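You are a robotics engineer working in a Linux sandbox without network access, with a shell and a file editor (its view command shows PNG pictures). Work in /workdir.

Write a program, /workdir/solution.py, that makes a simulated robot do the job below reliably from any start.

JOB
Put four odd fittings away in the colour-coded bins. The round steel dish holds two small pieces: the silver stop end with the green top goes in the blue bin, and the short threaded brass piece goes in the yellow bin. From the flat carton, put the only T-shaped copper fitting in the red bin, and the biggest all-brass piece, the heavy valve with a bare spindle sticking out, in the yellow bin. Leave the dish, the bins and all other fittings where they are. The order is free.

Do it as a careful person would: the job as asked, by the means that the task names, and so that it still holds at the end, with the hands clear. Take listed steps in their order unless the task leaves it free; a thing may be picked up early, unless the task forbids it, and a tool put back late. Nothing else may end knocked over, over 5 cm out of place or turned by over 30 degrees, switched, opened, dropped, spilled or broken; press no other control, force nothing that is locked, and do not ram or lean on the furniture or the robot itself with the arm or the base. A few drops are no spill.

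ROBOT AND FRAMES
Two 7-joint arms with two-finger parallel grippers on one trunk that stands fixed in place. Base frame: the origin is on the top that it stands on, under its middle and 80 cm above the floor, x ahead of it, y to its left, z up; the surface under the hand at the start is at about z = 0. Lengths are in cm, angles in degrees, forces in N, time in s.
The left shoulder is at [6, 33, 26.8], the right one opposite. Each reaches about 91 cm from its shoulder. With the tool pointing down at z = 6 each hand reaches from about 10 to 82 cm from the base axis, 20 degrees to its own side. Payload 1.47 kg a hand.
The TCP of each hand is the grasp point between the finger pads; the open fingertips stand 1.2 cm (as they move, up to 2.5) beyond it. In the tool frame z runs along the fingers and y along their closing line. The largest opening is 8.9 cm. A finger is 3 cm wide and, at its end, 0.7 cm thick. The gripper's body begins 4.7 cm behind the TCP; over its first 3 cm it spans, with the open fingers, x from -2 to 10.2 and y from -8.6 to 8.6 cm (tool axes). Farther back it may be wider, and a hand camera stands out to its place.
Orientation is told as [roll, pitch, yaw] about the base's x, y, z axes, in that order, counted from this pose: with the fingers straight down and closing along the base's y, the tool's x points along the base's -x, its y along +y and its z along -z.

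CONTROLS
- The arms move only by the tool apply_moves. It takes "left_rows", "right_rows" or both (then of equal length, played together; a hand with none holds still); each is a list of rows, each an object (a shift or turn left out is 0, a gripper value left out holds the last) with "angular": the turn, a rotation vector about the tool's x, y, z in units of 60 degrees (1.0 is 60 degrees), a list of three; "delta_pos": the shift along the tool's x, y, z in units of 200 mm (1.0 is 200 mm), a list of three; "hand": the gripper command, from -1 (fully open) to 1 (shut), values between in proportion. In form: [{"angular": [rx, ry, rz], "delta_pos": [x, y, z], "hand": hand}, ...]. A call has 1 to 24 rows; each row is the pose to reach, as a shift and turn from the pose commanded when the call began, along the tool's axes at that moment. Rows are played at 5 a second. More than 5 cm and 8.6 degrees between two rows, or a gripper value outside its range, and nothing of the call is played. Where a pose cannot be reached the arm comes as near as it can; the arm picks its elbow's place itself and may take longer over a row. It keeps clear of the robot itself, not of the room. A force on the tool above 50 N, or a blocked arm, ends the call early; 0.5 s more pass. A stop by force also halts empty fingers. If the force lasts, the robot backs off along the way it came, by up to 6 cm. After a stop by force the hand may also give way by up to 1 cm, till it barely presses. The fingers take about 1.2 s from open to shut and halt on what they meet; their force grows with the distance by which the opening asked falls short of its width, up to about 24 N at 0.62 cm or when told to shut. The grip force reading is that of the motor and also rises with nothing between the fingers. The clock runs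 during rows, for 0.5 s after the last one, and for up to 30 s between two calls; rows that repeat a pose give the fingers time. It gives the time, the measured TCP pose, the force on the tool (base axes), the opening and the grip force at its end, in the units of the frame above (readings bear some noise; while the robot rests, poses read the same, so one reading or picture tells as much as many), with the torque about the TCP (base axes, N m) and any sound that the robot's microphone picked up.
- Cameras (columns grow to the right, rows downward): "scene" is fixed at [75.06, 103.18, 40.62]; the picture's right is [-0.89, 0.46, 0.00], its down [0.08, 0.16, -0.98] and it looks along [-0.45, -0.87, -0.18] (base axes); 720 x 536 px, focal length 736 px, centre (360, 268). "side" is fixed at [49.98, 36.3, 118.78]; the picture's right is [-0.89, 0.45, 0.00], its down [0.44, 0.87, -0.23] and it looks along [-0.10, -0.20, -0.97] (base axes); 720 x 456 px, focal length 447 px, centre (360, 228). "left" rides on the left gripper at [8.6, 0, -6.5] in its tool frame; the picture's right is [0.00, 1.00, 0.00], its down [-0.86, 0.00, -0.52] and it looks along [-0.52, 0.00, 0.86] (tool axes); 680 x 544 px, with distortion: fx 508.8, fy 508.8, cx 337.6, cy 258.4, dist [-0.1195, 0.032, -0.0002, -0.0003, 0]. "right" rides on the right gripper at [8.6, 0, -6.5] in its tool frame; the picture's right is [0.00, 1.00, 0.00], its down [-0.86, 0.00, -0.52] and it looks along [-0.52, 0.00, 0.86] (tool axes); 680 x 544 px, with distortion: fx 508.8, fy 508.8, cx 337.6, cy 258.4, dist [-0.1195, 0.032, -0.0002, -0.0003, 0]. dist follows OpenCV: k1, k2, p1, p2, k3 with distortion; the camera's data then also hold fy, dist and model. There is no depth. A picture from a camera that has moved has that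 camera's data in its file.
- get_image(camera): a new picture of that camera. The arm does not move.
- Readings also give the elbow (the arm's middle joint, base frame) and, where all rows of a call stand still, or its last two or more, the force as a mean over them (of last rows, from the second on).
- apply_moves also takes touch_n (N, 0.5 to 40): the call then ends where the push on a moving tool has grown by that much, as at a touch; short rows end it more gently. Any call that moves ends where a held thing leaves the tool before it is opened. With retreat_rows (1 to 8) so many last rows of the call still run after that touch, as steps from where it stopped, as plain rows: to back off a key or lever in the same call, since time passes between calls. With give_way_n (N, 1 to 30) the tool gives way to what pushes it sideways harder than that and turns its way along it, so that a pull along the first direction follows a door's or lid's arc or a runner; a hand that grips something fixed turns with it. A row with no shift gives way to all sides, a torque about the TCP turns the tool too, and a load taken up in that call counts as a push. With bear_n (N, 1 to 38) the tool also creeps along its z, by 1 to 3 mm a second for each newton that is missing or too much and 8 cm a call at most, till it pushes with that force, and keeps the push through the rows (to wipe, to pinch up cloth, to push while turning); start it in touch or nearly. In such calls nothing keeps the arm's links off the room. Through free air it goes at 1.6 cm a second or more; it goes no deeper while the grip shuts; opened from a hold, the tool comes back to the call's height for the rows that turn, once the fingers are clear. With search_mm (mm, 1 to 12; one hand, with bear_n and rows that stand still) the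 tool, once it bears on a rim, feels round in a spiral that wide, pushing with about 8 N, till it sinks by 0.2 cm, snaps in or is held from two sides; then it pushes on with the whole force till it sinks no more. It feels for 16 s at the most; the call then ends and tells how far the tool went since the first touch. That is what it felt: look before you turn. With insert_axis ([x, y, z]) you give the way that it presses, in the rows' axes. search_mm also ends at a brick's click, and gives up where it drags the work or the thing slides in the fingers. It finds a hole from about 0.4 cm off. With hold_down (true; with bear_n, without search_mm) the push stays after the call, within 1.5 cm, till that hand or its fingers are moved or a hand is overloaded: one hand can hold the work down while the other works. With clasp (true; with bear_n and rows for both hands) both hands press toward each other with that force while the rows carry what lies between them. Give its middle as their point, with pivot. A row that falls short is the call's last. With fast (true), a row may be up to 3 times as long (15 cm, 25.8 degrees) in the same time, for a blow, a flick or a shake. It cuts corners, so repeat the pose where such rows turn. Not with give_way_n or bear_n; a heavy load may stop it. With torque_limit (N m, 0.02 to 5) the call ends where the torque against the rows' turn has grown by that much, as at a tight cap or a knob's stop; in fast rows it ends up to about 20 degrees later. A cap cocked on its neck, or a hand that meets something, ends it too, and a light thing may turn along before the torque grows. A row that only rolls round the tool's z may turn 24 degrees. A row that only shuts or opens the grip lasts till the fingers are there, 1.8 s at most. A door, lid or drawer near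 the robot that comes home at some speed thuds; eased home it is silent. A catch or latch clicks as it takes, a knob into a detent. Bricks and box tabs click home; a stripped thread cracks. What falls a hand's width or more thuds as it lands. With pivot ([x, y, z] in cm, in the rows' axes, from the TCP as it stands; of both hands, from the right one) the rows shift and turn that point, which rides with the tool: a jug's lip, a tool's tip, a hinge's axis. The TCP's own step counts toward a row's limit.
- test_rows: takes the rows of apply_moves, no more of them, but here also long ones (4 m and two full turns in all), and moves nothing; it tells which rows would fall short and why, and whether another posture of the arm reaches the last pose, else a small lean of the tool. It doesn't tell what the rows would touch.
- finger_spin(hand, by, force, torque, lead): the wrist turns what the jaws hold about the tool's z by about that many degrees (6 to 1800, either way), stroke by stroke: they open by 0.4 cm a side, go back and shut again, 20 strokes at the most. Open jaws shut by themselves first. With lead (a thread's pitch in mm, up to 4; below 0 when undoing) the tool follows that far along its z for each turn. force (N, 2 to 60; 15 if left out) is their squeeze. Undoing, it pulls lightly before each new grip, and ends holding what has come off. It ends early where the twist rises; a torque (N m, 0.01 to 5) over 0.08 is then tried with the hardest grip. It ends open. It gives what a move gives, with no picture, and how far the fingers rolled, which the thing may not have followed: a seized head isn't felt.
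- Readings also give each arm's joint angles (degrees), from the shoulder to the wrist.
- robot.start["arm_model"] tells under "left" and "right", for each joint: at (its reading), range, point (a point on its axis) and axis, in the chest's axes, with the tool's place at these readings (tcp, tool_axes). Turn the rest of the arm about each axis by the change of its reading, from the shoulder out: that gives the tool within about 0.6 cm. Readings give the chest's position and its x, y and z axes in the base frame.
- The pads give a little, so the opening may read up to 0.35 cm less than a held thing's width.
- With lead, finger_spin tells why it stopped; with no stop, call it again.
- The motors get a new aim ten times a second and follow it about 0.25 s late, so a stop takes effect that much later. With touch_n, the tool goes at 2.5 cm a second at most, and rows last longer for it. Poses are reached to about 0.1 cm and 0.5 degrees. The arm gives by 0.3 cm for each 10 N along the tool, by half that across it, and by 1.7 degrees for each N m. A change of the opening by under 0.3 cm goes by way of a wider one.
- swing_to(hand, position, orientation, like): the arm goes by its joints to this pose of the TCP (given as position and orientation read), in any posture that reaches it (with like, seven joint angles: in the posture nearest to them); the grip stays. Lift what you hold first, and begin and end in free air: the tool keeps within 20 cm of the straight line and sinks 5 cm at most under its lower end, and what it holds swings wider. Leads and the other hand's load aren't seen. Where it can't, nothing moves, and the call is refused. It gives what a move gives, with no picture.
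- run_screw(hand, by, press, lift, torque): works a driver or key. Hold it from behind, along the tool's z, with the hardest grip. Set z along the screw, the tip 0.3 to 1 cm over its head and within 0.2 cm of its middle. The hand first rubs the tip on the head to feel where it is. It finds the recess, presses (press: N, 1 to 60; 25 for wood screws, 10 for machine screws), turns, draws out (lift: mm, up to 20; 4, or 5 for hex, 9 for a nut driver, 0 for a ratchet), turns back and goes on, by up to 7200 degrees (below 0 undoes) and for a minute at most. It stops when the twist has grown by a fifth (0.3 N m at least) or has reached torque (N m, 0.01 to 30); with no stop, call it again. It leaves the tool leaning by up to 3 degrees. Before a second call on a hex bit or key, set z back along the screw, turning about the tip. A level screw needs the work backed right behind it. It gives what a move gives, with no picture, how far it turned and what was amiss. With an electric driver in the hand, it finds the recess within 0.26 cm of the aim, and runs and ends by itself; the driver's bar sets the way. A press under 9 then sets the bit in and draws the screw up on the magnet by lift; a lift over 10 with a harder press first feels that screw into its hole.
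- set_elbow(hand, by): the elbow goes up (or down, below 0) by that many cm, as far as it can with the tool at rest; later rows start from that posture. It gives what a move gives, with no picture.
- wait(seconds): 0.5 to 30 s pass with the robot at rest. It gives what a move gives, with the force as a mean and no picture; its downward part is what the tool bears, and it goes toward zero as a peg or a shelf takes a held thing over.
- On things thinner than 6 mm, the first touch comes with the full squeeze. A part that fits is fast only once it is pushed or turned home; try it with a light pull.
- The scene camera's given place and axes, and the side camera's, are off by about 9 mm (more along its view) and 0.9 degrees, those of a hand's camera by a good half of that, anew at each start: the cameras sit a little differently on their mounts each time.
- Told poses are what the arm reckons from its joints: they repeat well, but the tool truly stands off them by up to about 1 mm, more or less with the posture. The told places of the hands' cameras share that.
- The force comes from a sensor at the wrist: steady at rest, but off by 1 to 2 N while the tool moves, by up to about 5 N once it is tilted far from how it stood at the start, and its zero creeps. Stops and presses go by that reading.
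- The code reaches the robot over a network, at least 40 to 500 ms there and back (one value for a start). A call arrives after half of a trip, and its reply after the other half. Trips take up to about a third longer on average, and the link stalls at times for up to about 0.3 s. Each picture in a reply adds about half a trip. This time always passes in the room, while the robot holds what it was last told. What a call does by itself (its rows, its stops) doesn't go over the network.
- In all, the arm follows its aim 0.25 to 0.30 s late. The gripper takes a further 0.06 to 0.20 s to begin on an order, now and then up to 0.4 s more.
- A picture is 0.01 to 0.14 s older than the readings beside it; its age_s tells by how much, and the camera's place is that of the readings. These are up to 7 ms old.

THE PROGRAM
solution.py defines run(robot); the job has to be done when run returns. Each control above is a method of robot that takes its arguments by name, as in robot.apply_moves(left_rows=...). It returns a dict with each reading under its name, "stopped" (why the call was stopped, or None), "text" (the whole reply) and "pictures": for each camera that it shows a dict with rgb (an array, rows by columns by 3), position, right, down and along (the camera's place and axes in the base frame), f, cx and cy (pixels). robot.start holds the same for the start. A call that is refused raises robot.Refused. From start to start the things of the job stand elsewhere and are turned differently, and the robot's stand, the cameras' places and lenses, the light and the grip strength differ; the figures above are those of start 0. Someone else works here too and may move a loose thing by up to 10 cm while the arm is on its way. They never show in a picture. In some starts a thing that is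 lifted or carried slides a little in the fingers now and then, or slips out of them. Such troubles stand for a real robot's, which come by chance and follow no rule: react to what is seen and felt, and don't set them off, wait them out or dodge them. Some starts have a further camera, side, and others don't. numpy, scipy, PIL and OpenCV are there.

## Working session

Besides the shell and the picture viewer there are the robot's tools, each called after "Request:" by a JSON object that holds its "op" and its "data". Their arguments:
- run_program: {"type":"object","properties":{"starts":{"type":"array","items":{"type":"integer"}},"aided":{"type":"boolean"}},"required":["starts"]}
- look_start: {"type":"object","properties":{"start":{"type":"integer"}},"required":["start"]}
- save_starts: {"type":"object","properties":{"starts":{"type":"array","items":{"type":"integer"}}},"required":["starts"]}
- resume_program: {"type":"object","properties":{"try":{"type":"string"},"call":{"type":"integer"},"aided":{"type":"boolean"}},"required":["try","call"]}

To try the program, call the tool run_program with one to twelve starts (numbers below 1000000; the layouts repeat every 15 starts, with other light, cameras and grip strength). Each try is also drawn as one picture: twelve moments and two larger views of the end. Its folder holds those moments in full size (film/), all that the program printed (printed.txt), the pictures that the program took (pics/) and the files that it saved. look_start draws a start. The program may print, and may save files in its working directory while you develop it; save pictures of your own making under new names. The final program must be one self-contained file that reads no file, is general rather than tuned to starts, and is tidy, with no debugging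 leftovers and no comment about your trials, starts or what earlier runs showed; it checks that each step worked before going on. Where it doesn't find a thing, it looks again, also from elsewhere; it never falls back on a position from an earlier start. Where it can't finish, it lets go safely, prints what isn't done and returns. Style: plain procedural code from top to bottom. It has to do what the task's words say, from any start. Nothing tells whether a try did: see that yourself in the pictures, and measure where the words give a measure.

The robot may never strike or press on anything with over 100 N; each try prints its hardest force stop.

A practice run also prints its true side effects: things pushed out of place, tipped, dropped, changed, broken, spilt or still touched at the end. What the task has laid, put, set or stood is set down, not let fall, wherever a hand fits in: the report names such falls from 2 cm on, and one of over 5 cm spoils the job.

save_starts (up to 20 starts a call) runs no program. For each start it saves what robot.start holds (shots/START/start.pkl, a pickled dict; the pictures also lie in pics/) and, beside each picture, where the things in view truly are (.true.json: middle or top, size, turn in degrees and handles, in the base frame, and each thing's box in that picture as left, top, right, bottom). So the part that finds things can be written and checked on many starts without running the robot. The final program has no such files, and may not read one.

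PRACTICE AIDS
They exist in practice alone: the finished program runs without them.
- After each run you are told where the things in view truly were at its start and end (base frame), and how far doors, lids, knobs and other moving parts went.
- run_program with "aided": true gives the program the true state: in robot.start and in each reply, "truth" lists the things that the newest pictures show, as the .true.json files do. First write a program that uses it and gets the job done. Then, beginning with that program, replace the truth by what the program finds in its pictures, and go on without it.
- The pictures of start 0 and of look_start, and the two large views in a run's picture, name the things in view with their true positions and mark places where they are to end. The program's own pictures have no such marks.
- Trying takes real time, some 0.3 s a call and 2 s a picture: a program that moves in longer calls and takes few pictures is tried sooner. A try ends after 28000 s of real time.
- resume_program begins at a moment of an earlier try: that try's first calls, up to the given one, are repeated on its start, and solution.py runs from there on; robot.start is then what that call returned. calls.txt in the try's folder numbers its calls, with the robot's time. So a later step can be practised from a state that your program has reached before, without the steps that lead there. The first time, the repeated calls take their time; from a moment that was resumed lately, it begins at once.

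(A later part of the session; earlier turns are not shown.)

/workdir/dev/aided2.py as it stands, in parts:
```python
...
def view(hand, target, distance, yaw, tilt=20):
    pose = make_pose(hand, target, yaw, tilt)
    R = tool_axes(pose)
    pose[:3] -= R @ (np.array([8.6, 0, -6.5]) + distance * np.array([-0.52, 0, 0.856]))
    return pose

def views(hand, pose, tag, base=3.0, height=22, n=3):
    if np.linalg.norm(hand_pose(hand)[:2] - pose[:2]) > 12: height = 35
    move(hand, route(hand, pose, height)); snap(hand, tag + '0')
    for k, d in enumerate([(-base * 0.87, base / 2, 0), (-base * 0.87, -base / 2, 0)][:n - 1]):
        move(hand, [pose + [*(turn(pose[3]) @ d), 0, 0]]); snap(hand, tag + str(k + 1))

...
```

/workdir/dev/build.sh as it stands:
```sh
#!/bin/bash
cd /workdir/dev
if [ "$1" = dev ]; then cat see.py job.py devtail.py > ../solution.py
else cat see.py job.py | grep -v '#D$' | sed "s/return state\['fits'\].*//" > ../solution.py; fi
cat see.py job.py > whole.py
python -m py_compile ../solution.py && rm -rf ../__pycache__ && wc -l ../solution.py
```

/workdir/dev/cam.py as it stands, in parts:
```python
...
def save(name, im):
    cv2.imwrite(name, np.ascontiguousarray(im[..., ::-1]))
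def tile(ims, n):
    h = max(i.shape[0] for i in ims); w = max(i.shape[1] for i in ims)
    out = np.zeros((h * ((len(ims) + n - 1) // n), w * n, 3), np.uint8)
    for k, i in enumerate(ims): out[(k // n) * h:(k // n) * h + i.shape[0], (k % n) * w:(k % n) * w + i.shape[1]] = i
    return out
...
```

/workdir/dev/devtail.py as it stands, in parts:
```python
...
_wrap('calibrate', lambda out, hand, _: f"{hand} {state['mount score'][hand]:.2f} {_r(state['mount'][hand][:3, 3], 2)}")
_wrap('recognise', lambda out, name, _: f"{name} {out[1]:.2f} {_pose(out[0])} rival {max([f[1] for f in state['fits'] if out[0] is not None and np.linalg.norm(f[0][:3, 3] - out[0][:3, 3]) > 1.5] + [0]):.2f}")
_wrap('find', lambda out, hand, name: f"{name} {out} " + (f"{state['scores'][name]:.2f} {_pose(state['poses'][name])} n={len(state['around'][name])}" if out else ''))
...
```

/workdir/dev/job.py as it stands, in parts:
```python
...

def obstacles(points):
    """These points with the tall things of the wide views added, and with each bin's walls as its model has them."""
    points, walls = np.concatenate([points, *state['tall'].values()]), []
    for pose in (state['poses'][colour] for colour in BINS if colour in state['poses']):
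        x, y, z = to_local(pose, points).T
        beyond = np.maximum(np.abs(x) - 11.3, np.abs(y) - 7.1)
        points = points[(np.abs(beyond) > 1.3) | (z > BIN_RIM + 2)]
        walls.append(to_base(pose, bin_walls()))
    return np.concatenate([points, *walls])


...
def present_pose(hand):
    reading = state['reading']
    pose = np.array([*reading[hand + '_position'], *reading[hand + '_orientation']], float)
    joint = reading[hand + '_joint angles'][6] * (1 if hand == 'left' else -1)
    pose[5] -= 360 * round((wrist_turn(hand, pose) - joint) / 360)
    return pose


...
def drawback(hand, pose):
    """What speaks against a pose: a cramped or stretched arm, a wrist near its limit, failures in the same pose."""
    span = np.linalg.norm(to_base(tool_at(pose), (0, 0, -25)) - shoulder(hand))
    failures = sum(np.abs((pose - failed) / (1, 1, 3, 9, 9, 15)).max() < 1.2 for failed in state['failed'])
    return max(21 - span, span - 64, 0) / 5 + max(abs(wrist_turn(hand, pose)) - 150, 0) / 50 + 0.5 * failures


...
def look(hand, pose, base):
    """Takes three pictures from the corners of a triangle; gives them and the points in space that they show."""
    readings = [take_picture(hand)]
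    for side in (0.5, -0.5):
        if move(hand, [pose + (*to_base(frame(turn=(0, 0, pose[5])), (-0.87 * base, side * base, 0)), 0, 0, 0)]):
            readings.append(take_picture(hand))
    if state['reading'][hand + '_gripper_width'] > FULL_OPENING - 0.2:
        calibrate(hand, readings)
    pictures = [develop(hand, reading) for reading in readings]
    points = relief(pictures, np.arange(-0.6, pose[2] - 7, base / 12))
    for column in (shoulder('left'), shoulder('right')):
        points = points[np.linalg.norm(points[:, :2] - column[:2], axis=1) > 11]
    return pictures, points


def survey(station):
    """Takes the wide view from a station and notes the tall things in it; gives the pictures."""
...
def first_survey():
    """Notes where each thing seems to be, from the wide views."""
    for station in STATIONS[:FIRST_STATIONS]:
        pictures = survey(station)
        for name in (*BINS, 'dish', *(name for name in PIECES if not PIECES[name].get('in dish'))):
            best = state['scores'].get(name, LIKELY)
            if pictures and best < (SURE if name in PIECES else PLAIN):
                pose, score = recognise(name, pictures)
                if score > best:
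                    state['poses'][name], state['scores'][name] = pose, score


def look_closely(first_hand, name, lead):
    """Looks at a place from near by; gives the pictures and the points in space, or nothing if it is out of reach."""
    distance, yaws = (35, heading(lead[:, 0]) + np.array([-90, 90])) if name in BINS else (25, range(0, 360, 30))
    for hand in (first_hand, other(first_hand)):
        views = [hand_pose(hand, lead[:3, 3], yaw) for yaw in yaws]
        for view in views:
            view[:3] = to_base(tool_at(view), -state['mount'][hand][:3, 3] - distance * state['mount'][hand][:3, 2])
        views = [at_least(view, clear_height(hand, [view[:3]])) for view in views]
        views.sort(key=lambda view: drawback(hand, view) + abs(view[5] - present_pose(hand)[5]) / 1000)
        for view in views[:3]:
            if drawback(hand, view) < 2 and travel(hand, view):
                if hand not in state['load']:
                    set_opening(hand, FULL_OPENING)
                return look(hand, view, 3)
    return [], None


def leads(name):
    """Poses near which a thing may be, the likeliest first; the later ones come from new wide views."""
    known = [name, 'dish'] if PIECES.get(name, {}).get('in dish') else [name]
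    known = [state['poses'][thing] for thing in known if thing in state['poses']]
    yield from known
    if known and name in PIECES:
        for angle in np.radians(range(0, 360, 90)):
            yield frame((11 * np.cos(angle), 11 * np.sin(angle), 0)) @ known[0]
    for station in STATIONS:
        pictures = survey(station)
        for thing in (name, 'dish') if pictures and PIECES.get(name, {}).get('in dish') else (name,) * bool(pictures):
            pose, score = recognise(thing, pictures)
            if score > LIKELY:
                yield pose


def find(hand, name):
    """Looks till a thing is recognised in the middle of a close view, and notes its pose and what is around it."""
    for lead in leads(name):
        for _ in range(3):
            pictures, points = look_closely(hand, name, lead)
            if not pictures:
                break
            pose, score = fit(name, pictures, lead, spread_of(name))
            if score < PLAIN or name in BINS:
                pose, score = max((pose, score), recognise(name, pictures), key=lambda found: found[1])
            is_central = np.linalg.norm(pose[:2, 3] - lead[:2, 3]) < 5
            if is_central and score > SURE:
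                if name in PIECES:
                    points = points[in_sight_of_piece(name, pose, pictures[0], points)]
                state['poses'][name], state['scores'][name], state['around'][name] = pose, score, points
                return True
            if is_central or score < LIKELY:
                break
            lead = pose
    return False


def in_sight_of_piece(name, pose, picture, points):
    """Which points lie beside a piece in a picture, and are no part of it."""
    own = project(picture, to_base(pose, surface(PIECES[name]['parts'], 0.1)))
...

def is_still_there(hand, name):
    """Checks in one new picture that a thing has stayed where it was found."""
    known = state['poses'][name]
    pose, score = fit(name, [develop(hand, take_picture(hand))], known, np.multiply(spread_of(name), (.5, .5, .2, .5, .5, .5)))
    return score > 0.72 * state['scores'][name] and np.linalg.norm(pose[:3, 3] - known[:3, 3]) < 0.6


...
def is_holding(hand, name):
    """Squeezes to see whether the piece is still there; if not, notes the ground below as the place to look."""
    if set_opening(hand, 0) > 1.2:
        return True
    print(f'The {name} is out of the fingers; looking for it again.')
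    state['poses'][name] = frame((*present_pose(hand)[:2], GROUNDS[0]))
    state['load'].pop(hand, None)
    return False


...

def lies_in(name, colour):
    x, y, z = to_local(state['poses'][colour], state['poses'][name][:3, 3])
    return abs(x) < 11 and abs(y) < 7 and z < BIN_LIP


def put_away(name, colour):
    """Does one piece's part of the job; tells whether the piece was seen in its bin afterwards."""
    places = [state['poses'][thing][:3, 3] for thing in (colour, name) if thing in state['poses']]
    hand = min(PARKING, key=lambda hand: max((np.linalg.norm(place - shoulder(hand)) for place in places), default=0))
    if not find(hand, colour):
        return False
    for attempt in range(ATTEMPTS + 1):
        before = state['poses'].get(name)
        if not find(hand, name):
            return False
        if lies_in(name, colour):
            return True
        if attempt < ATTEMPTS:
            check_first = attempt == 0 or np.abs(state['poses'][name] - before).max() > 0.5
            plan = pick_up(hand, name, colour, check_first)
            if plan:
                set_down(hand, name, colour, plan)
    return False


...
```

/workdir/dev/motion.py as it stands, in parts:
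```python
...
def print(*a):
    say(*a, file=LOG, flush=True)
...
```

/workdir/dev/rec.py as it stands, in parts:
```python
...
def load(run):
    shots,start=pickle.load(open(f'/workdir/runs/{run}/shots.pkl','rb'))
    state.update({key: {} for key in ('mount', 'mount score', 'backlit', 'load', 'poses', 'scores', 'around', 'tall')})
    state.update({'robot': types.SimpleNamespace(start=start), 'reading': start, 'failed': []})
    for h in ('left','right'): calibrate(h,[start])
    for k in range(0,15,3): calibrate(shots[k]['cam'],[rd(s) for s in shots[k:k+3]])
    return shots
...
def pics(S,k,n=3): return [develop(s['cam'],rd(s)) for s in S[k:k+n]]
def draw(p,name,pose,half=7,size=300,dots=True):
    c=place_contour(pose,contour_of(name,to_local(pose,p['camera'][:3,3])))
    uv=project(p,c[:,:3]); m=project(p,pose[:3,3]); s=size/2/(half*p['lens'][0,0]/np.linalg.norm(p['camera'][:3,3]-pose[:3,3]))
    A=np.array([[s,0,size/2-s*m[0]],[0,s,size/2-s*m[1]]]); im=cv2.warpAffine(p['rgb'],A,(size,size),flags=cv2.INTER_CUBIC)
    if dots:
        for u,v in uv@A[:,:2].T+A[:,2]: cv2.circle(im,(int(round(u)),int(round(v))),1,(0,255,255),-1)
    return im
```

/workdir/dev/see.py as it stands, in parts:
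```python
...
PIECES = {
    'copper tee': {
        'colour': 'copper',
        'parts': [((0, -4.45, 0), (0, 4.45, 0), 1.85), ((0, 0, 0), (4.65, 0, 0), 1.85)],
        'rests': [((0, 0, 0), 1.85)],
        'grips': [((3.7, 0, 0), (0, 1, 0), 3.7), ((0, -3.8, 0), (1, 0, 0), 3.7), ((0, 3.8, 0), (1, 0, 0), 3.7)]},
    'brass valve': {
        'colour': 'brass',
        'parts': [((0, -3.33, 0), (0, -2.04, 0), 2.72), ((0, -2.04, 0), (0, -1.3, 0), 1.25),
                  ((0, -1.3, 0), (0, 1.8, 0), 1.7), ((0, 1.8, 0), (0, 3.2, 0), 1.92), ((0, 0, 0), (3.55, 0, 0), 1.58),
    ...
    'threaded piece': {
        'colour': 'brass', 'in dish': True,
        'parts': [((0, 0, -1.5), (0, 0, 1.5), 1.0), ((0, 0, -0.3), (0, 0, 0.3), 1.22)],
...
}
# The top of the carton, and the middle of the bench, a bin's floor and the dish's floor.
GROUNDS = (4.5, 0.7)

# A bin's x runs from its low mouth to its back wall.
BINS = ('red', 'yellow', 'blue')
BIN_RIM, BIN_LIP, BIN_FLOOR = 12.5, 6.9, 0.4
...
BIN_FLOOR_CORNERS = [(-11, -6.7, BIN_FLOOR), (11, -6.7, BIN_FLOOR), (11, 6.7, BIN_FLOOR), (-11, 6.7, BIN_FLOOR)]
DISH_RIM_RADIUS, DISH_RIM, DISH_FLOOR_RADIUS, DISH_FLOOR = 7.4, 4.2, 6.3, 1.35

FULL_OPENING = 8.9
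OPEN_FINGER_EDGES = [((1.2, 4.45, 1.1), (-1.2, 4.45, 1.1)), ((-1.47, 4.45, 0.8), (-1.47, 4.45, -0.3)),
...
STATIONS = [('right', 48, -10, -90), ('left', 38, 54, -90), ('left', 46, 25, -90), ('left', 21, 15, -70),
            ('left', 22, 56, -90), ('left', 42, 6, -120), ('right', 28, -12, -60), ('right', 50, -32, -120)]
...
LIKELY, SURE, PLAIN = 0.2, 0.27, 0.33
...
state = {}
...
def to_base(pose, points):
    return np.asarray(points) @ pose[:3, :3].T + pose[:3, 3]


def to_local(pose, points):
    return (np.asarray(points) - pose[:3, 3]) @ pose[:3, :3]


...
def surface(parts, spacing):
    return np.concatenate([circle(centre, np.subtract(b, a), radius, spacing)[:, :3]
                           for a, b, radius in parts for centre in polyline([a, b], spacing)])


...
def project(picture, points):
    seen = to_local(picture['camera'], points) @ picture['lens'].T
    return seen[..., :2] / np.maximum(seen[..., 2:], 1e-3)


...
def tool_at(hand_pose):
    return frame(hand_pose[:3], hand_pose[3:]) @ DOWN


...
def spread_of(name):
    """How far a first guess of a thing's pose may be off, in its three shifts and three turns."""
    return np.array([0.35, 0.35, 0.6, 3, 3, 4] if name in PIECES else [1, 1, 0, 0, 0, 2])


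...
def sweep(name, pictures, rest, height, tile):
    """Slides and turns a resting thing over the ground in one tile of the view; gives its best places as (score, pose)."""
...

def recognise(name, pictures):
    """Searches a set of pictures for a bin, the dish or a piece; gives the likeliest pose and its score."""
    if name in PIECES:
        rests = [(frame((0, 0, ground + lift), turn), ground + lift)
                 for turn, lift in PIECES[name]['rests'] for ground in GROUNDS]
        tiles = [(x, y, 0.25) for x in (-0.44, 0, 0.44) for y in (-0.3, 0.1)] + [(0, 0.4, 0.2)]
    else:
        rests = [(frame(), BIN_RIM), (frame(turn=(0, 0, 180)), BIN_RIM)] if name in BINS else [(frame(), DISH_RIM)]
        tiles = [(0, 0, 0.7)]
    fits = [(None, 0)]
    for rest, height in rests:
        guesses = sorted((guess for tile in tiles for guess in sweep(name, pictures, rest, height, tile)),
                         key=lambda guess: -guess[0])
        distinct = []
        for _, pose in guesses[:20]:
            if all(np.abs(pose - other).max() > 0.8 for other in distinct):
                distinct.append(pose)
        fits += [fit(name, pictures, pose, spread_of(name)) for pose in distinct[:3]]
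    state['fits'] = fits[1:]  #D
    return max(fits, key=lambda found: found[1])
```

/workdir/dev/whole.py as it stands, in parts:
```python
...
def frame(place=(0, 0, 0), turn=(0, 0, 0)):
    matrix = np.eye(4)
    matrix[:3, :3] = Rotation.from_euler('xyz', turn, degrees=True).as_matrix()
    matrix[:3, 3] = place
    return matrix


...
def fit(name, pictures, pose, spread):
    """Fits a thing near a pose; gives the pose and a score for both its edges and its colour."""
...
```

```bash
cd /workdir; sed -n '/find blue/,$p' runs/011_start30/log.txt | grep -v "take_picture\|calibrate\|8.9 ->" | cut -c1-170 | awk 'NR<36'; echo ...; sed -n '/plans brass valve/,$p' runs/011_start30/log.txt | grep -v " move True\|take_picture\|calibrate\|8.9 ->" | cut -c1-170
```

```text
 516.1 cpu 210 find blue True 0.46 [39.35, 54.5, -0.0] [0.0, -0.0, 6.0] n=7609
 522.2 cpu 210 move True  left [36.7, 58.3, 38.1, -0.1, 20.1, -83.0] w=8.89 gf=0.1 F=[-0.2, 1.0, 1.5] J=[-38, -23, 7, 118, -16, 77, 69] 
 524.9 cpu 210 swing True left [10.1, 5.3, 38.0, 0.1, 20.2, -120.0] w=8.89 gf=0.0 F=[0.1, 0.6, 1.3] J=[53, -27, 28, 113, -2, 106, 136] 
 527.4 cpu 210 move True  left [8.9, 13.9, 17.5, 0.0, 19.8, -119.9] w=8.89 gf=0.0 F=[0.0, 0.6, 1.5] J=[61, -45, 29, 158, 7, 79, 137] 
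 529.8 cpu 210 move True  left [11.5, 15.4, 17.5, -0.1, 19.8, -119.9] w=8.89 gf=0.1 F=[0.1, 0.5, 1.4] J=[59, -48, 25, 161, 4, 79, 133] 
 531.2 cpu 210 move True  left [8.9, 17.0, 17.5, 0.1, 20.3, -120.4] w=8.89 gf=0.0 F=[0.1, 0.5, 1.5] J=[64, -53, 27, 162, 8, 83, 135] 
 531.2 cpu 220 recognise stop end 0.49 [9.41, 16.65, 0.96] [173.0, 1.0, -30.0] rival 0.48
 531.2 cpu 220 find stop end True 0.49 [9.41, 16.65, 0.96] [173.0, 1.0, -30.0] n=4169
 531.2 cpu 222 plans stop end
        1.45 grasp [9.2, 16.0, 2.4, 0.0, 20.0, -104.6] open 3.5 put [36.8, 50.4, 3.6, 0.0, 20.0, -263.5]
        1.43 grasp [9.3, 16.0, 2.4, 0.0, 20.0, -89.6] open 4.0 put [36.8, 50.4, 3.6, 0.0, 20.0, -263.5]
        1.16 grasp [9.3, 16.2, 2.3, 0.0, 13.0, -89.6] open 4.0 put [42.7, 51.4, 3.5, 0.0, 13.0, -251.5]
 544.9 cpu 222 set_opening 3.5 -> 3.53 
 547.0 cpu 222 move True  left [9.2, 16.1, 8.3, -0.1, 19.9, -104.3] w=3.53 gf=0.0 F=[-0.2, 0.9, 1.5] J=[56, -36, 36, 169, 15, 62, 149] 
 547.0 cpu 222 is_still_there stop end False 0.35/0.49 [9.37, 16.61, 1.05] [171.0, 1.0, -29.0]
 549.5 cpu 222 move True  left [8.7, 16.5, 17.6, 0.1, 19.9, -120.1] w=3.53 gf=0.0 F=[0.1, 0.5, 1.4] J=[63, -52, 28, 162, 8, 83, 135] 
 552.6 cpu 223 move True  left [11.4, 18.1, 17.4, 0.0, 19.9, -120.1] w=8.86 gf=0.1 F=[-0.1, 0.7, 1.5] J=[62, -56, 23, 165, 4, 83, 132] 
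 554.0 cpu 223 move True  left [8.8, 19.5, 17.6, 0.1, 20.0, -120.1] w=8.89 gf=0.0 F=[0.3, 0.5, 1.4] J=[66, -61, 25, 166, 8, 88, 134] 
 554.0 cpu 224 find stop end True 0.40 [9.34, 16.56, 0.98] [169.0, 1.0, -29.0] n=3944
 554.0 cpu 226 plans stop end
        1.67 grasp [9.0, 15.9, 2.3, 0.0, 20.0, -119.4] open 3.0 put [36.8, 50.4, 3.6, 0.0, 20.0, -263.5]
        1.66 grasp [8.9, 16.0, 2.3, 0.0, 20.0, -134.1] open 3.0 put [36.8, 50.4, 3.6, 0.0, 20.0, -263.5]
        1.60 grasp [9.6, 16.0, 2.3, 0.0, 20.0, -404.4] open 3.0 put [36.8, 50.4, 3.6, 0.0, 20.0, -263.5]
 560.0 cpu 226 set_opening 3.0 -> 3.02 
 562.0 cpu 227 move True  left [8.9, 16.0, 8.3, -0.2, 20.3, -119.5] w=3.02 gf=0.1 F=[-0.1, 0.6, 1.6] J=[61, -38, 36, 170, 12, 60, 140] 
 564.7 cpu 227 move False {'step': 1, 'touch_n': 5} left [9.0, 15.9, 4.3, -0.1, 20.2, -119.4] w=3.02 gf=0.0 F=[0.0, 1.0, 2.7] J=[57, -27, 41, 173, 11, 48, 143] stopped in
 565.7 cpu 227 set_opening 3.0 -> 3.02 
 567.7 cpu 227 move True  left [8.7, 16.5, 17.4, 0.2, 19.5, -119.7] w=3.02 gf=0.1 F=[0.5, 0.5, 1.4] J=[62, -53, 28, 162, 9, 82, 135] 
 570.9 cpu 227 move True  left [11.2, 18.0, 17.5, 0.0, 20.0, -119.7] w=8.86 gf=0.0 F=[0.0, 0.4, 1.4] J=[60, -56, 24, 164, 5, 83, 131] 
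 572.3 cpu 227 move True  left [8.7, 19.4, 17.5, 0.1, 20.1, -120.2] w=8.86 gf=0.1 F=[0.1, 0.4, 1.5] J=[64, -61, 27, 166, 9, 88, 133] 
 572.3 cpu 228 find stop end True 0.42 [9.36, 16.52, 1.01] [166.0, 0.0, -29.0] n=4362
 572.3 cpu 230 plans stop end
        1.32 grasp [9.4, 15.8, 2.3, 0.0, 20.0, -434.7] open 4.0 put [36.8, 50.4, 3.6, 0.0, 20.0, -263.5]
        1.11 grasp [8.8, 16.0, 2.3, 0.0, 20.0, -148.2] open 3.0 put [36.8, 50.4, 3.6, 0.0, 20.0, -263.5]
        1.02 grasp [9.3, 16.0, 2.2, 0.0, 13.0, -434.7] open 4.0 put [42.7, 51.4, 3.5, 0.0, 13.0, -251.5]
...
 706.2 cpu 256 plans brass valve
        0.51 grasp [51.1, -4.3, 8.1, 0.0, 20.0, -262.6] open 7.9 put [35.0, 31.3, 3.9, 0.0, 20.0, -270.0]
        0.32 grasp [51.1, -4.4, 8.1, 0.0, 13.0, -262.6] open 7.9 put [35.0, 31.6, 4.1, 0.0, 18.0, -270.0]
        -0.26 grasp [51.1, -4.2, 8.0, 0.0, 26.0, -262.6] open 7.9 put [35.0, 30.8, 3.8, 0.0, 26.0, -258.0]
 712.4 cpu 256 set_opening 7.9 -> 7.85 
 714.1 cpu 256 is_still_there brass valve True 0.38/0.43 [51.15, -4.64, 6.94] [-6.0, 14.0, 96.0]
 723.6 cpu 256 set_opening 0.0 -> 6.55 
 726.2 cpu 256 set_opening 0.0 -> 6.55 
 731.8 cpu 256 set_opening 0.0 -> 6.55 
      truth gate valve ([35.1, 32.6, 20.0], 90.0, 97)
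 731.8 cpu 256 is_still_there yellow False 0.38/0.52 [35.05, 34.58, -0.0] [0.0, -0.0, 0.0]
 733.1 cpu 256 set_opening 0.0 -> 6.55 
      truth gate valve ([35.9, 34.6, 24.1], 90.0, 96)
      truth gate valve ([34.3, 31.9, 24.2], 89.0, 97)
      truth gate valve ([37.3, 32.0, 24.1], 89.0, 97)
 737.4 cpu 260 recognise yellow 0.42 [35.05, 34.57, -0.0] [-0.0, -0.0, 0.0] rival 0.29
 737.4 cpu 260 find yellow True 0.42 [35.05, 34.57, -0.0] [-0.0, -0.0, 0.0] n=4639
 744.3 cpu 261 set_opening 0.0 -> 6.55 
 753.5 cpu 261 move False {'step': 0.3, 'touch_n': 3} left [32.0, 31.4, 4.0, 0.1, 20.1, -270.3] w=6.55 gf=28.3 F=[0.3, -1.0, -1.6] J=[38, -20, -51, 169, 10, 28, -110] sto
 753.5 cpu 261 lower 0.15
 754.9 cpu 261 set_opening 7.6 -> 7.56 
      truth brass nipple ([31.2, 38.9, 1.5], -15.0, 90)
      truth gate valve ([32.3, 32.5, 2.4], 86.0, 95)
 763.2 cpu 262 find brass valve True 0.36 [32.13, 30.93, 2.77] [-4.0, 14.0, 86.0] n=5345
 770.3 cpu 262 swing True left [32.0, 48.0, 38.0, 0.1, 19.9, -89.9] w=8.86 gf=0.1 F=[-0.2, 0.9, 1.4] J=[-32, -41, 10, 130, -11, 83, 68] 
 772.2 cpu 262 swing True right [26.4, 3.7, 38.0, -0.2, 19.6, -89.7] w=8.89 gf=0.1 F=[0.5, 0.0, 0.6] J=[61, -24, -5, 121, 10, 67, -36] 
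 778.3 cpu 266 recognise red 0.42 [35.08, 18.03, -0.0] [0.0, -0.0, 1.0] rival 0.26
 778.3 cpu 266 find red True 0.42 [35.08, 18.03, -0.0] [-0.0, -0.0, 1.0] n=3949
 786.0 cpu 266 swing True right [46.2, -20.8, 38.0, -0.2, 19.9, -89.9] w=8.89 gf=0.1 F=[0.4, -0.3, 0.7] J=[30, -15, -20, 110, 15, 82, -82] 
 792.9 cpu 267 find copper tee True 0.45 [59.51, -15.95, 6.17] [0.0, -0.0, 84.0] n=7622
 792.9 cpu 269 plans copper tee
        0.75 grasp [59.9, -12.6, 7.7, 0.0, 13.0, -95.9] open 5.5 put [30.1, 13.7, 4.0, 0.0, 18.0, -269.5]
        0.39 grasp [59.8, -12.8, 7.6, 0.0, 20.0, -95.9] open 5.5 put [37.0, 22.3, 3.7, 0.0, 20.0, -89.5]
        0.26 grasp [56.2, -15.6, 7.6, 0.0, 20.0, -5.9] open 5.5 put [32.0, 22.2, 3.7, 0.0, 20.0, -89.5]
 797.3 cpu 269 set_opening 5.5 -> 5.47 
 799.1 cpu 269 is_still_there copper tee True 0.58/0.45 [59.52, -16.09, 5.95] [-0.0, -0.0, 84.0]
 804.2 cpu 269 set_opening 0.0 -> 3.74 
 806.9 cpu 269 set_opening 0.0 -> 3.74 
 815.9 cpu 269 set_opening 0.0 -> 3.74 
      truth copper tee ([30.2, 15.5, 20.5], -89.0, 90)
 815.9 cpu 269 is_still_there red True 0.30/0.42 [35.01, 18.13, -0.0] [0.0, -0.0, -0.0]
 825.4 cpu 269 move False {'step': 0.3, 'touch_n': 3} right [30.1, 13.7, 4.2, -0.2, 18.0, -269.7] w=3.74 gf=26.8 F=[0.1, -0.3, 1.3] J=[76, 37, -12, 96, -1, 64, 155] stopp
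 825.4 cpu 269 lower 0.19
 826.8 cpu 269 set_opening 4.7 -> 4.68 
      truth copper tee ([30.1, 15.3, 2.2], -90.0, 90)
 835.5 cpu 270 find copper tee True 0.51 [30.06, 16.63, 2.17] [-1.0, -2.0, -89.0] n=3033
 844.4 cpu 270 swing True right [36.0, -33.0, 38.0, -0.1, 20.2, -90.1] w=8.86 gf=0.0 F=[0.3, -0.3, 0.6] J=[15, -35, -21, 123, 8, 91, -92] 
end {'press stop end': ([9.2, 16.5, 3.1], -88.0, 0), 'blue': ([39.3, 54.6, 6.3], -84.0, 0), 'brass nipple': ([31.2, 38.9, 1.5], -15.0, 90), 'yellow': ([35.0, 34.5, 6.3], 
```

```bash
cd /workdir/dev; cat > t_v.py <<'E'
from rec import *
S=load('011_start30'); ims=[]
for k,name,pose in ((15,'threaded piece',frame((9.5,11.5,2.5),(90,0,90))),(25,'threaded piece',frame((31.7,38.7,1.5),(90,0,0))),(77,'stop end',frame((9.5,16.8,3.1)))):
    P=pics(S,k)
    p2,sc=fit(name,P,pose,[.1,.1,.1,2,2,2]); print(name,sc,p2[:3,3])
    ims+=[draw(P[0],name,p2,3,340,False)]+[draw(p,name,p2,3,340) for p in P]
save('v.png',tile(ims,4))
E
python t_v.py
```

```text
threaded piece 0.4393115385122436 [ 9.47340323 11.45395191  2.32935335]
threaded piece 0.23240103741071985 [31.73207346 38.75385506  1.51459152]
stop end 0.47264060022723653 [ 9.50662985 16.77126146  3.19700809]
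```

View /workdir/dev/v.png

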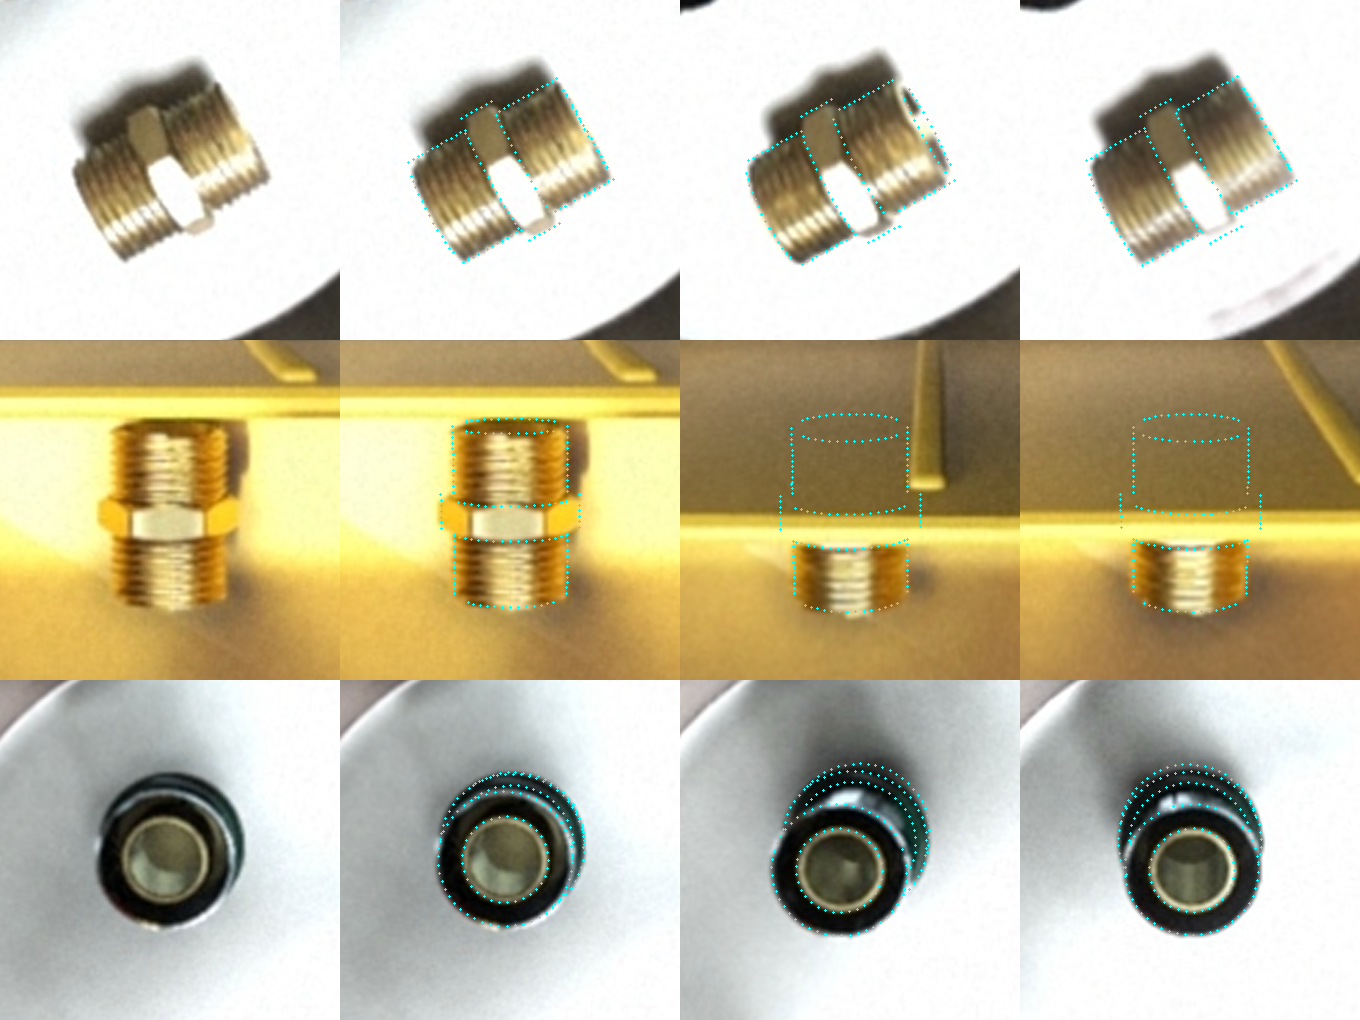

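```bash
cd /workdir/dev; python - <<'E'
s=open('see.py').read()
s=s.replace("# The top of the carton, and the middle of the bench, a bin's floor and the dish's floor.\nGROUNDS = (4.5, 0.7)\n","")
s=s.replace("DISH_RIM_RADIUS, DISH_RIM, DISH_FLOOR_RADIUS, DISH_FLOOR = 7.4, 4.2, 6.3, 1.35\n","DISH_RIM_RADIUS, DISH_RIM, DISH_FLOOR_RADIUS, DISH_FLOOR = 7.4, 4.2, 6.3, 1.35\nCARTON_TOP, BENCH = 4.5, 0.2\n")
s=s.replace("'colour': 'copper',","'colour': 'copper', 'source': 'carton',").replace("'colour': 'brass',\n","'colour': 'brass', 'source': 'carton',\n").replace("'in dish': True","'source': 'dish'")
s=s.replace("np.array([0.35, 0.35, 0.6, 3, 3, 4] if name in PIECES else [1, 1, 0, 0, 0, 2])","np.array([0.15, 0.15, 0.15, 2, 2, 3] if name in PIECES else [0.7, 0.7, 0, 0, 0, 1.5])")
old=s[s.index("def recognise("):]
new='''def is_in_dish(place):
    return 'dish' in state['poses'] and np.linalg.norm(place[:2] - state['poses']['dish'][:2, 3]) < DISH_RIM_RADIUS


def guesses_for(name, pictures):
    """The few likeliest poses for each way that a thing can rest, on each ground that it can rest on."""
    if name in PIECES:
        grounds = (DISH_FLOOR if PIECES[name]['source'] == 'dish' else CARTON_TOP, BENCH)
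        rests = [(frame((0, 0, ground + lift), turn), ground + lift, ground)
                 for turn, lift in PIECES[name]['rests'] for ground in grounds]
        tiles = [(x, y, 0.25) for x in (-0.44, 0, 0.44) for y in (-0.3, 0.1)] + [(0, 0.4, 0.2)]
    else:
        rests = [(frame(turn=(0, 0, yaw)), BIN_RIM, 0) for yaw in (0, 180)] if name in BINS else [(frame(), DISH_RIM, 0)]
        tiles = [(0, 0, 0.7)]
    guesses = []
    for rest, height, ground in rests:
        places = [place for tile in tiles for place in sweep(name, pictures, rest, height, tile)
                  if name not in PIECES or is_in_dish(place[1][:3, 3]) == (ground == DISH_FLOOR)]
        distinct = []
        for _, pose in sorted(places, key=lambda place: -place[0])[:20]:
            if all(np.abs(pose - kept).max() > 0.8 for kept in distinct):
                distinct.append(pose)
        guesses += distinct[:3]
    return guesses


def recognise(name, pictures, hint=None):
    """Searches a set of pictures for a bin, the dish or a piece; gives the likeliest pose and its score."""
    if PIECES.get(name, {}).get('source') == 'dish':
        pose, score = recognise('dish', pictures)
        if score > PLAIN:
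            state['poses']['dish'] = pose
    fits = [(None, 0)] if hint is None else [fit(name, pictures, hint, 1.5 * spread_of(name))]
    if fits[0][1] < PLAIN or name not in PIECES:
        guesses = guesses_for(name, pictures)
        fits += [fit(name, pictures, pose, spread_of(name)) for pose in guesses]
        if name in PIECES and max(score for _, score in fits) < SURE:
            fits += [fit(name, pictures, pose @ frame(), 4 * spread_of(name)) for pose in guesses]
    state['fits'] = [f for f in fits if f[0] is not None]  #D
    return max(fits, key=lambda found: found[1])
'''
s=s.replace(old,new).replace("pose @ frame(), 4","pose, 4")
open('see.py','w').write(s)

s=open('job.py').read()
s=s.replace("(-0.87 * base, side * base, 0)","(0.87 * base, side * base, 0)")
s=s.replace("if not PIECES[name].get('in dish')","if PIECES[name]['source'] == 'carton'")
s=s.replace("        views.sort(key=lambda view: drawback(hand, view) + abs(view[5] - present_pose(hand)[5]) / 1000)\n",
"""        views.sort(key=lambda view: drawback(hand, view) + abs(view[5] - present_pose(hand)[5]) / 1000
                   + (bin_at(lead[:3, 3]) != bin_at((tool_at(view) @ state['mount'][hand])[:3, 3])) / 2)
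""")
old=s[s.index("def leads("):s.index("def is_still_there(")]
new='''def leads(name):
    """Things to look at in search of a thing, as (name, pose), the likeliest first; the last come from new wide views."""
    names = [name, 'dish'] if PIECES.get(name, {}).get('source') == 'dish' else [name]
    known = [(thing, state['poses'][thing]) for thing in names if thing in state['poses']]
    yield from known
    for angle in np.radians(range(0, 360, 90)) if known and name in PIECES else ():
        yield None, frame((11 * np.cos(angle), 11 * np.sin(angle), 0)) @ known[0][1]
    for station in STATIONS:
        pictures = survey(station)
        for thing in names if pictures else ():
            pose, score = recognise(thing, pictures)
            if score > LIKELY:
                yield thing, pose


def note(name, pose, score, picture, points):
    """Notes a thing's pose and the points around it: without a piece's own, and with what a load may hide in a bin."""
    if name in PIECES:
        own = project(picture, to_base(pose, surface(PIECES[name]['parts'], 0.1)))
        points = points[cKDTree(own).query(project(picture, points))[0] > 7]
    elif state['load'] and name in state['around']:
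        earlier = to_local(state['poses'][name], state['around'][name])
        points = np.concatenate([points, to_base(pose, earlier[(np.abs(earlier) < (11, 7, BIN_LIP)).all(1)])])
    state['poses'][name], state['scores'][name], state['around'][name] = pose, score, points


def find(hand, name):
    """Looks till a thing is recognised in the middle of a close view; tells whether it was."""
    for thing, lead in leads(name):
        for _ in range(3):
            pictures, points = look_closely(hand, name, lead)
            pose, score = recognise(name, pictures, lead if thing == name else None) if pictures else (None, 0)
            if score < LIKELY:
                break
            if np.linalg.norm(pose[:2, 3] - lead[:2, 3]) < 5:
                if score < SURE:
                    break
                note(name, pose, score, pictures[0], points)
                return True
            thing, lead = name, pose
    return False


'''
s=s.replace(old,new)
s=s.replace("known, np.multiply(spread_of(name), (.5, .5, .2, .5, .5, .5)))","known, 0.6 * spread_of(name))").replace("score > 0.72 *","score > 0.68 *")
s=s.replace("frame((*present_pose(hand)[:2], GROUNDS[0]))","frame((*present_pose(hand)[:2], CARTON_TOP))")
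old=s[s.index("def lies_in("):s.index("def put_away(")]
s=s.replace(old,"")
s=s.replace("        if lies_in(name, colour):","        if bin_at(state['poses'][name][:3, 3]) == colour:")
s=s.replace('''def obstacles(points):''','''def bin_at(place):
    """The colour of the bin that a place lies in or over, or None."""
    for colour in BINS:
        if colour in state['poses'] and (np.abs(to_local(state['poses'][colour], place)[:2]) < (11.2, 7)).all():
            return colour
    return None


def obstacles(points):''')
open('job.py','w').write(s)
s=open('devtail.py').read()
s=s.replace("lambda out, name, _: f\"{name} {out[1]:.2f}","lambda out, name, *_: f\"{name} {out[1]:.2f}")
open('devtail.py','w').write(s)
E
./build.sh dev
cat > t_v.py <<'E'
from rec import *
cv2.setNumThreads(1)
def show(name,P,hint=None):
    t=time.time(); pose,sc=recognise(name,P,hint)
    riv=sorted([(round(float(f[1]),2),np.round(f[0][:3,3],1).tolist()) for f in state['fits'] if pose is not None and np.linalg.norm(f[0][:3,3]-pose[:3,3])>0.5])[::-1][:2]
    print(name,'%.2f'%sc,None if pose is None else np.round(pose[:3,3],2),riv,'%.0fs'%(time.time()-t))
S=load('011_start30')
for k,name in ((15,'threaded piece'),(20,'threaded piece'),(15,'stop end'),(77,'stop end'),(82,'stop end'),(90,'stop end'),(77,'threaded piece'),(82,'threaded piece'),(28,'threaded piece'),(105,'threaded piece'),(9,'threaded piece'),(9,'stop end'),(0,'threaded piece'),(0,'stop end'),(55,'threaded piece'),(55,'stop end'),(0,'brass valve'),(0,'copper tee'),(123,'brass valve'),(55,'copper tee'),(55,'brass valve')):
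    print(k,end=' '); show(name,pics(S,k))
E
time python t_v.py
```

```text
1038 ../solution.py
15 threaded piece 0.28 [ 9.48 11.88  2.41] [(0.18, [12.7, 7.8, 2.2]), (0.18, [10.5, 7.2, 2.3])] 7s
20 threaded piece 0.28 [ 9.49 11.87  2.39] [(0.18, [12.9, 7.9, 2.3]), (0.18, [5.9, 8.1, 2.2])] 7s
15 stop end 0.47 [ 9.5  16.77  3.09] [(0.35, [9.6, 16.9, 2.5]), (0.21, [9.3, 12.0, 2.5])] 9s
77 stop end 0.47 [ 9.5  16.77  3.18] [(0.36, [9.6, 16.8, 2.6]), (0.19, [10.7, 6.7, 1.5])] 9s
82 stop end 0.43 [ 9.49 16.75  3.07] [(0.2, [12.4, 7.1, 1.4]), (0.18, [9.8, 18.6, 2.2])] 9s
90 stop end 0.42 [ 9.51 16.78  3.07] [(0.22, [15.5, 9.6, 1.6]), (0.15, [10.6, 22.9, 1.4])] 9s
77 threaded piece 0.20 [13.2   7.95  1.93] [(0.16, [6.0, 8.3, 2.5]), (0.15, [6.2, 8.2, 2.6])] 9s
82 threaded piece 0.17 [13.48  7.82  1.29] [(0.17, [9.3, 16.5, 2.8]), (0.14, [13.4, 8.3, 2.1])] 7s
28 threaded piece 0.19 [13.16  7.8   1.68] [(0.17, [12.9, 7.9, 2.2]), (0.16, [5.9, 8.3, 2.6])] 7s
105 threaded piece 0.36 [31.7  38.74  1.34] [(0.23, [31.8, 40.6, 1.2]), (0.19, [31.9, 37.8, 1.6])] 9s
9 threaded piece 0.32 [ 9.52 11.61  2.46] [(0.21, [25.0, 28.4, 1.2]), (0.19, [10.1, 11.8, 2.7])] 16s
9 stop end 0.44 [ 9.65 16.94  2.75] [(0.41, [36.7, 15.4, 1.8]), (0.3, [43.8, 20.9, 1.6])] 17s
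0 threaded piece 0.26 [61.72 -6.92  3.14] [(0.23, [73.9, -17.2, 3.1]), (0.21, [62.2, -7.0, 1.8])] 18s
0 stop end 0.39 [ 57.3  -14.26   2.09] [(0.23, [74.9, -7.9, 1.9]), (0.2, [44.2, -15.7, 1.4])] 13s
55 threaded piece 0.34 [ 72.56 -16.86   3.98] [(0.33, [71.2, -22.9, 3.4]), (0.2, [72.3, -17.1, 2.1])] 6s
55 stop end 0.40 [ 72.23 -17.11   1.8 ] [(0.28, [70.9, -23.3, 1.6]), (0.2, [75.9, -24.5, 1.8])] 6s
0 brass valve 0.33 [51.23 -4.42  6.98] [(0.2, [51.0, -4.0, 7.1]), (0.15, [51.6, -4.4, 2.8])] 16s
0 copper tee 0.42 [ 59.63 -15.87   6.3 ] [(0.25, [56.4, 7.1, 6.1]), (0.23, [57.3, 7.8, 2.2])] 8s
123 brass valve 0.12 [63.21 -5.13  6.23] [(0.1, [71.6, -9.6, 7.1]), (0.1, [70.3, -7.7, 7.1])] 17s
55 copper tee 0.17 [ 62.52 -16.07   7.03] [(0.16, [67.4, -19.2, 5.9]), (0.15, [69.0, -24.6, 5.9])] 6s
55 brass valve 0.11 [ 83.83 -23.67   7.05] [(0.09, [83.8, -24.6, 7.3]), (0.07, [87.8, -22.3, 1.5])] 17s
real	3m46.592s
user	4m55.483s
sys	0m1.542s
```

```bash
cd /workdir; ls; ls dev; cat dev/build.sh; wc -l dev/see.py dev/job.py solution.py
```

```text
dev
pics
runs
shots
solution.py
start0
C.pkl
R.pkl
aided2.py
build.sh
cam.py
data.py
devtail.py
job.py
lib0.py
m_right0.png
m_right1.png
m_side0.png
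m_side1.png
maps.py
motion.py
pieces.py
places.py
rec.py
see.py
slips.py
t_bins.py
t_cal.py
t_cal2.py
t_check.py
t_coarse.py
t_col.py
t_dish.py
t_err.py
t_piece.py
t_places.py
t_plan.py
t_show.py
t_tune.py
t_v.py
v.png
v2.png
vision.py
whole.py
#!/bin/bash
cd /workdir/dev
if [ "$1" = dev ]; then cat see.py job.py devtail.py > ../solution.py
else cat see.py job.py | grep -v '#D$' | sed "s/return state\['fits'\].*//" > ../solution.py; fi
cat see.py job.py > whole.py
python -m py_compile ../solution.py && rm -rf ../__pycache__ && wc -l ../solution.py
  468 dev/see.py
  519 dev/job.py
 1038 solution.py
 2025 total
```

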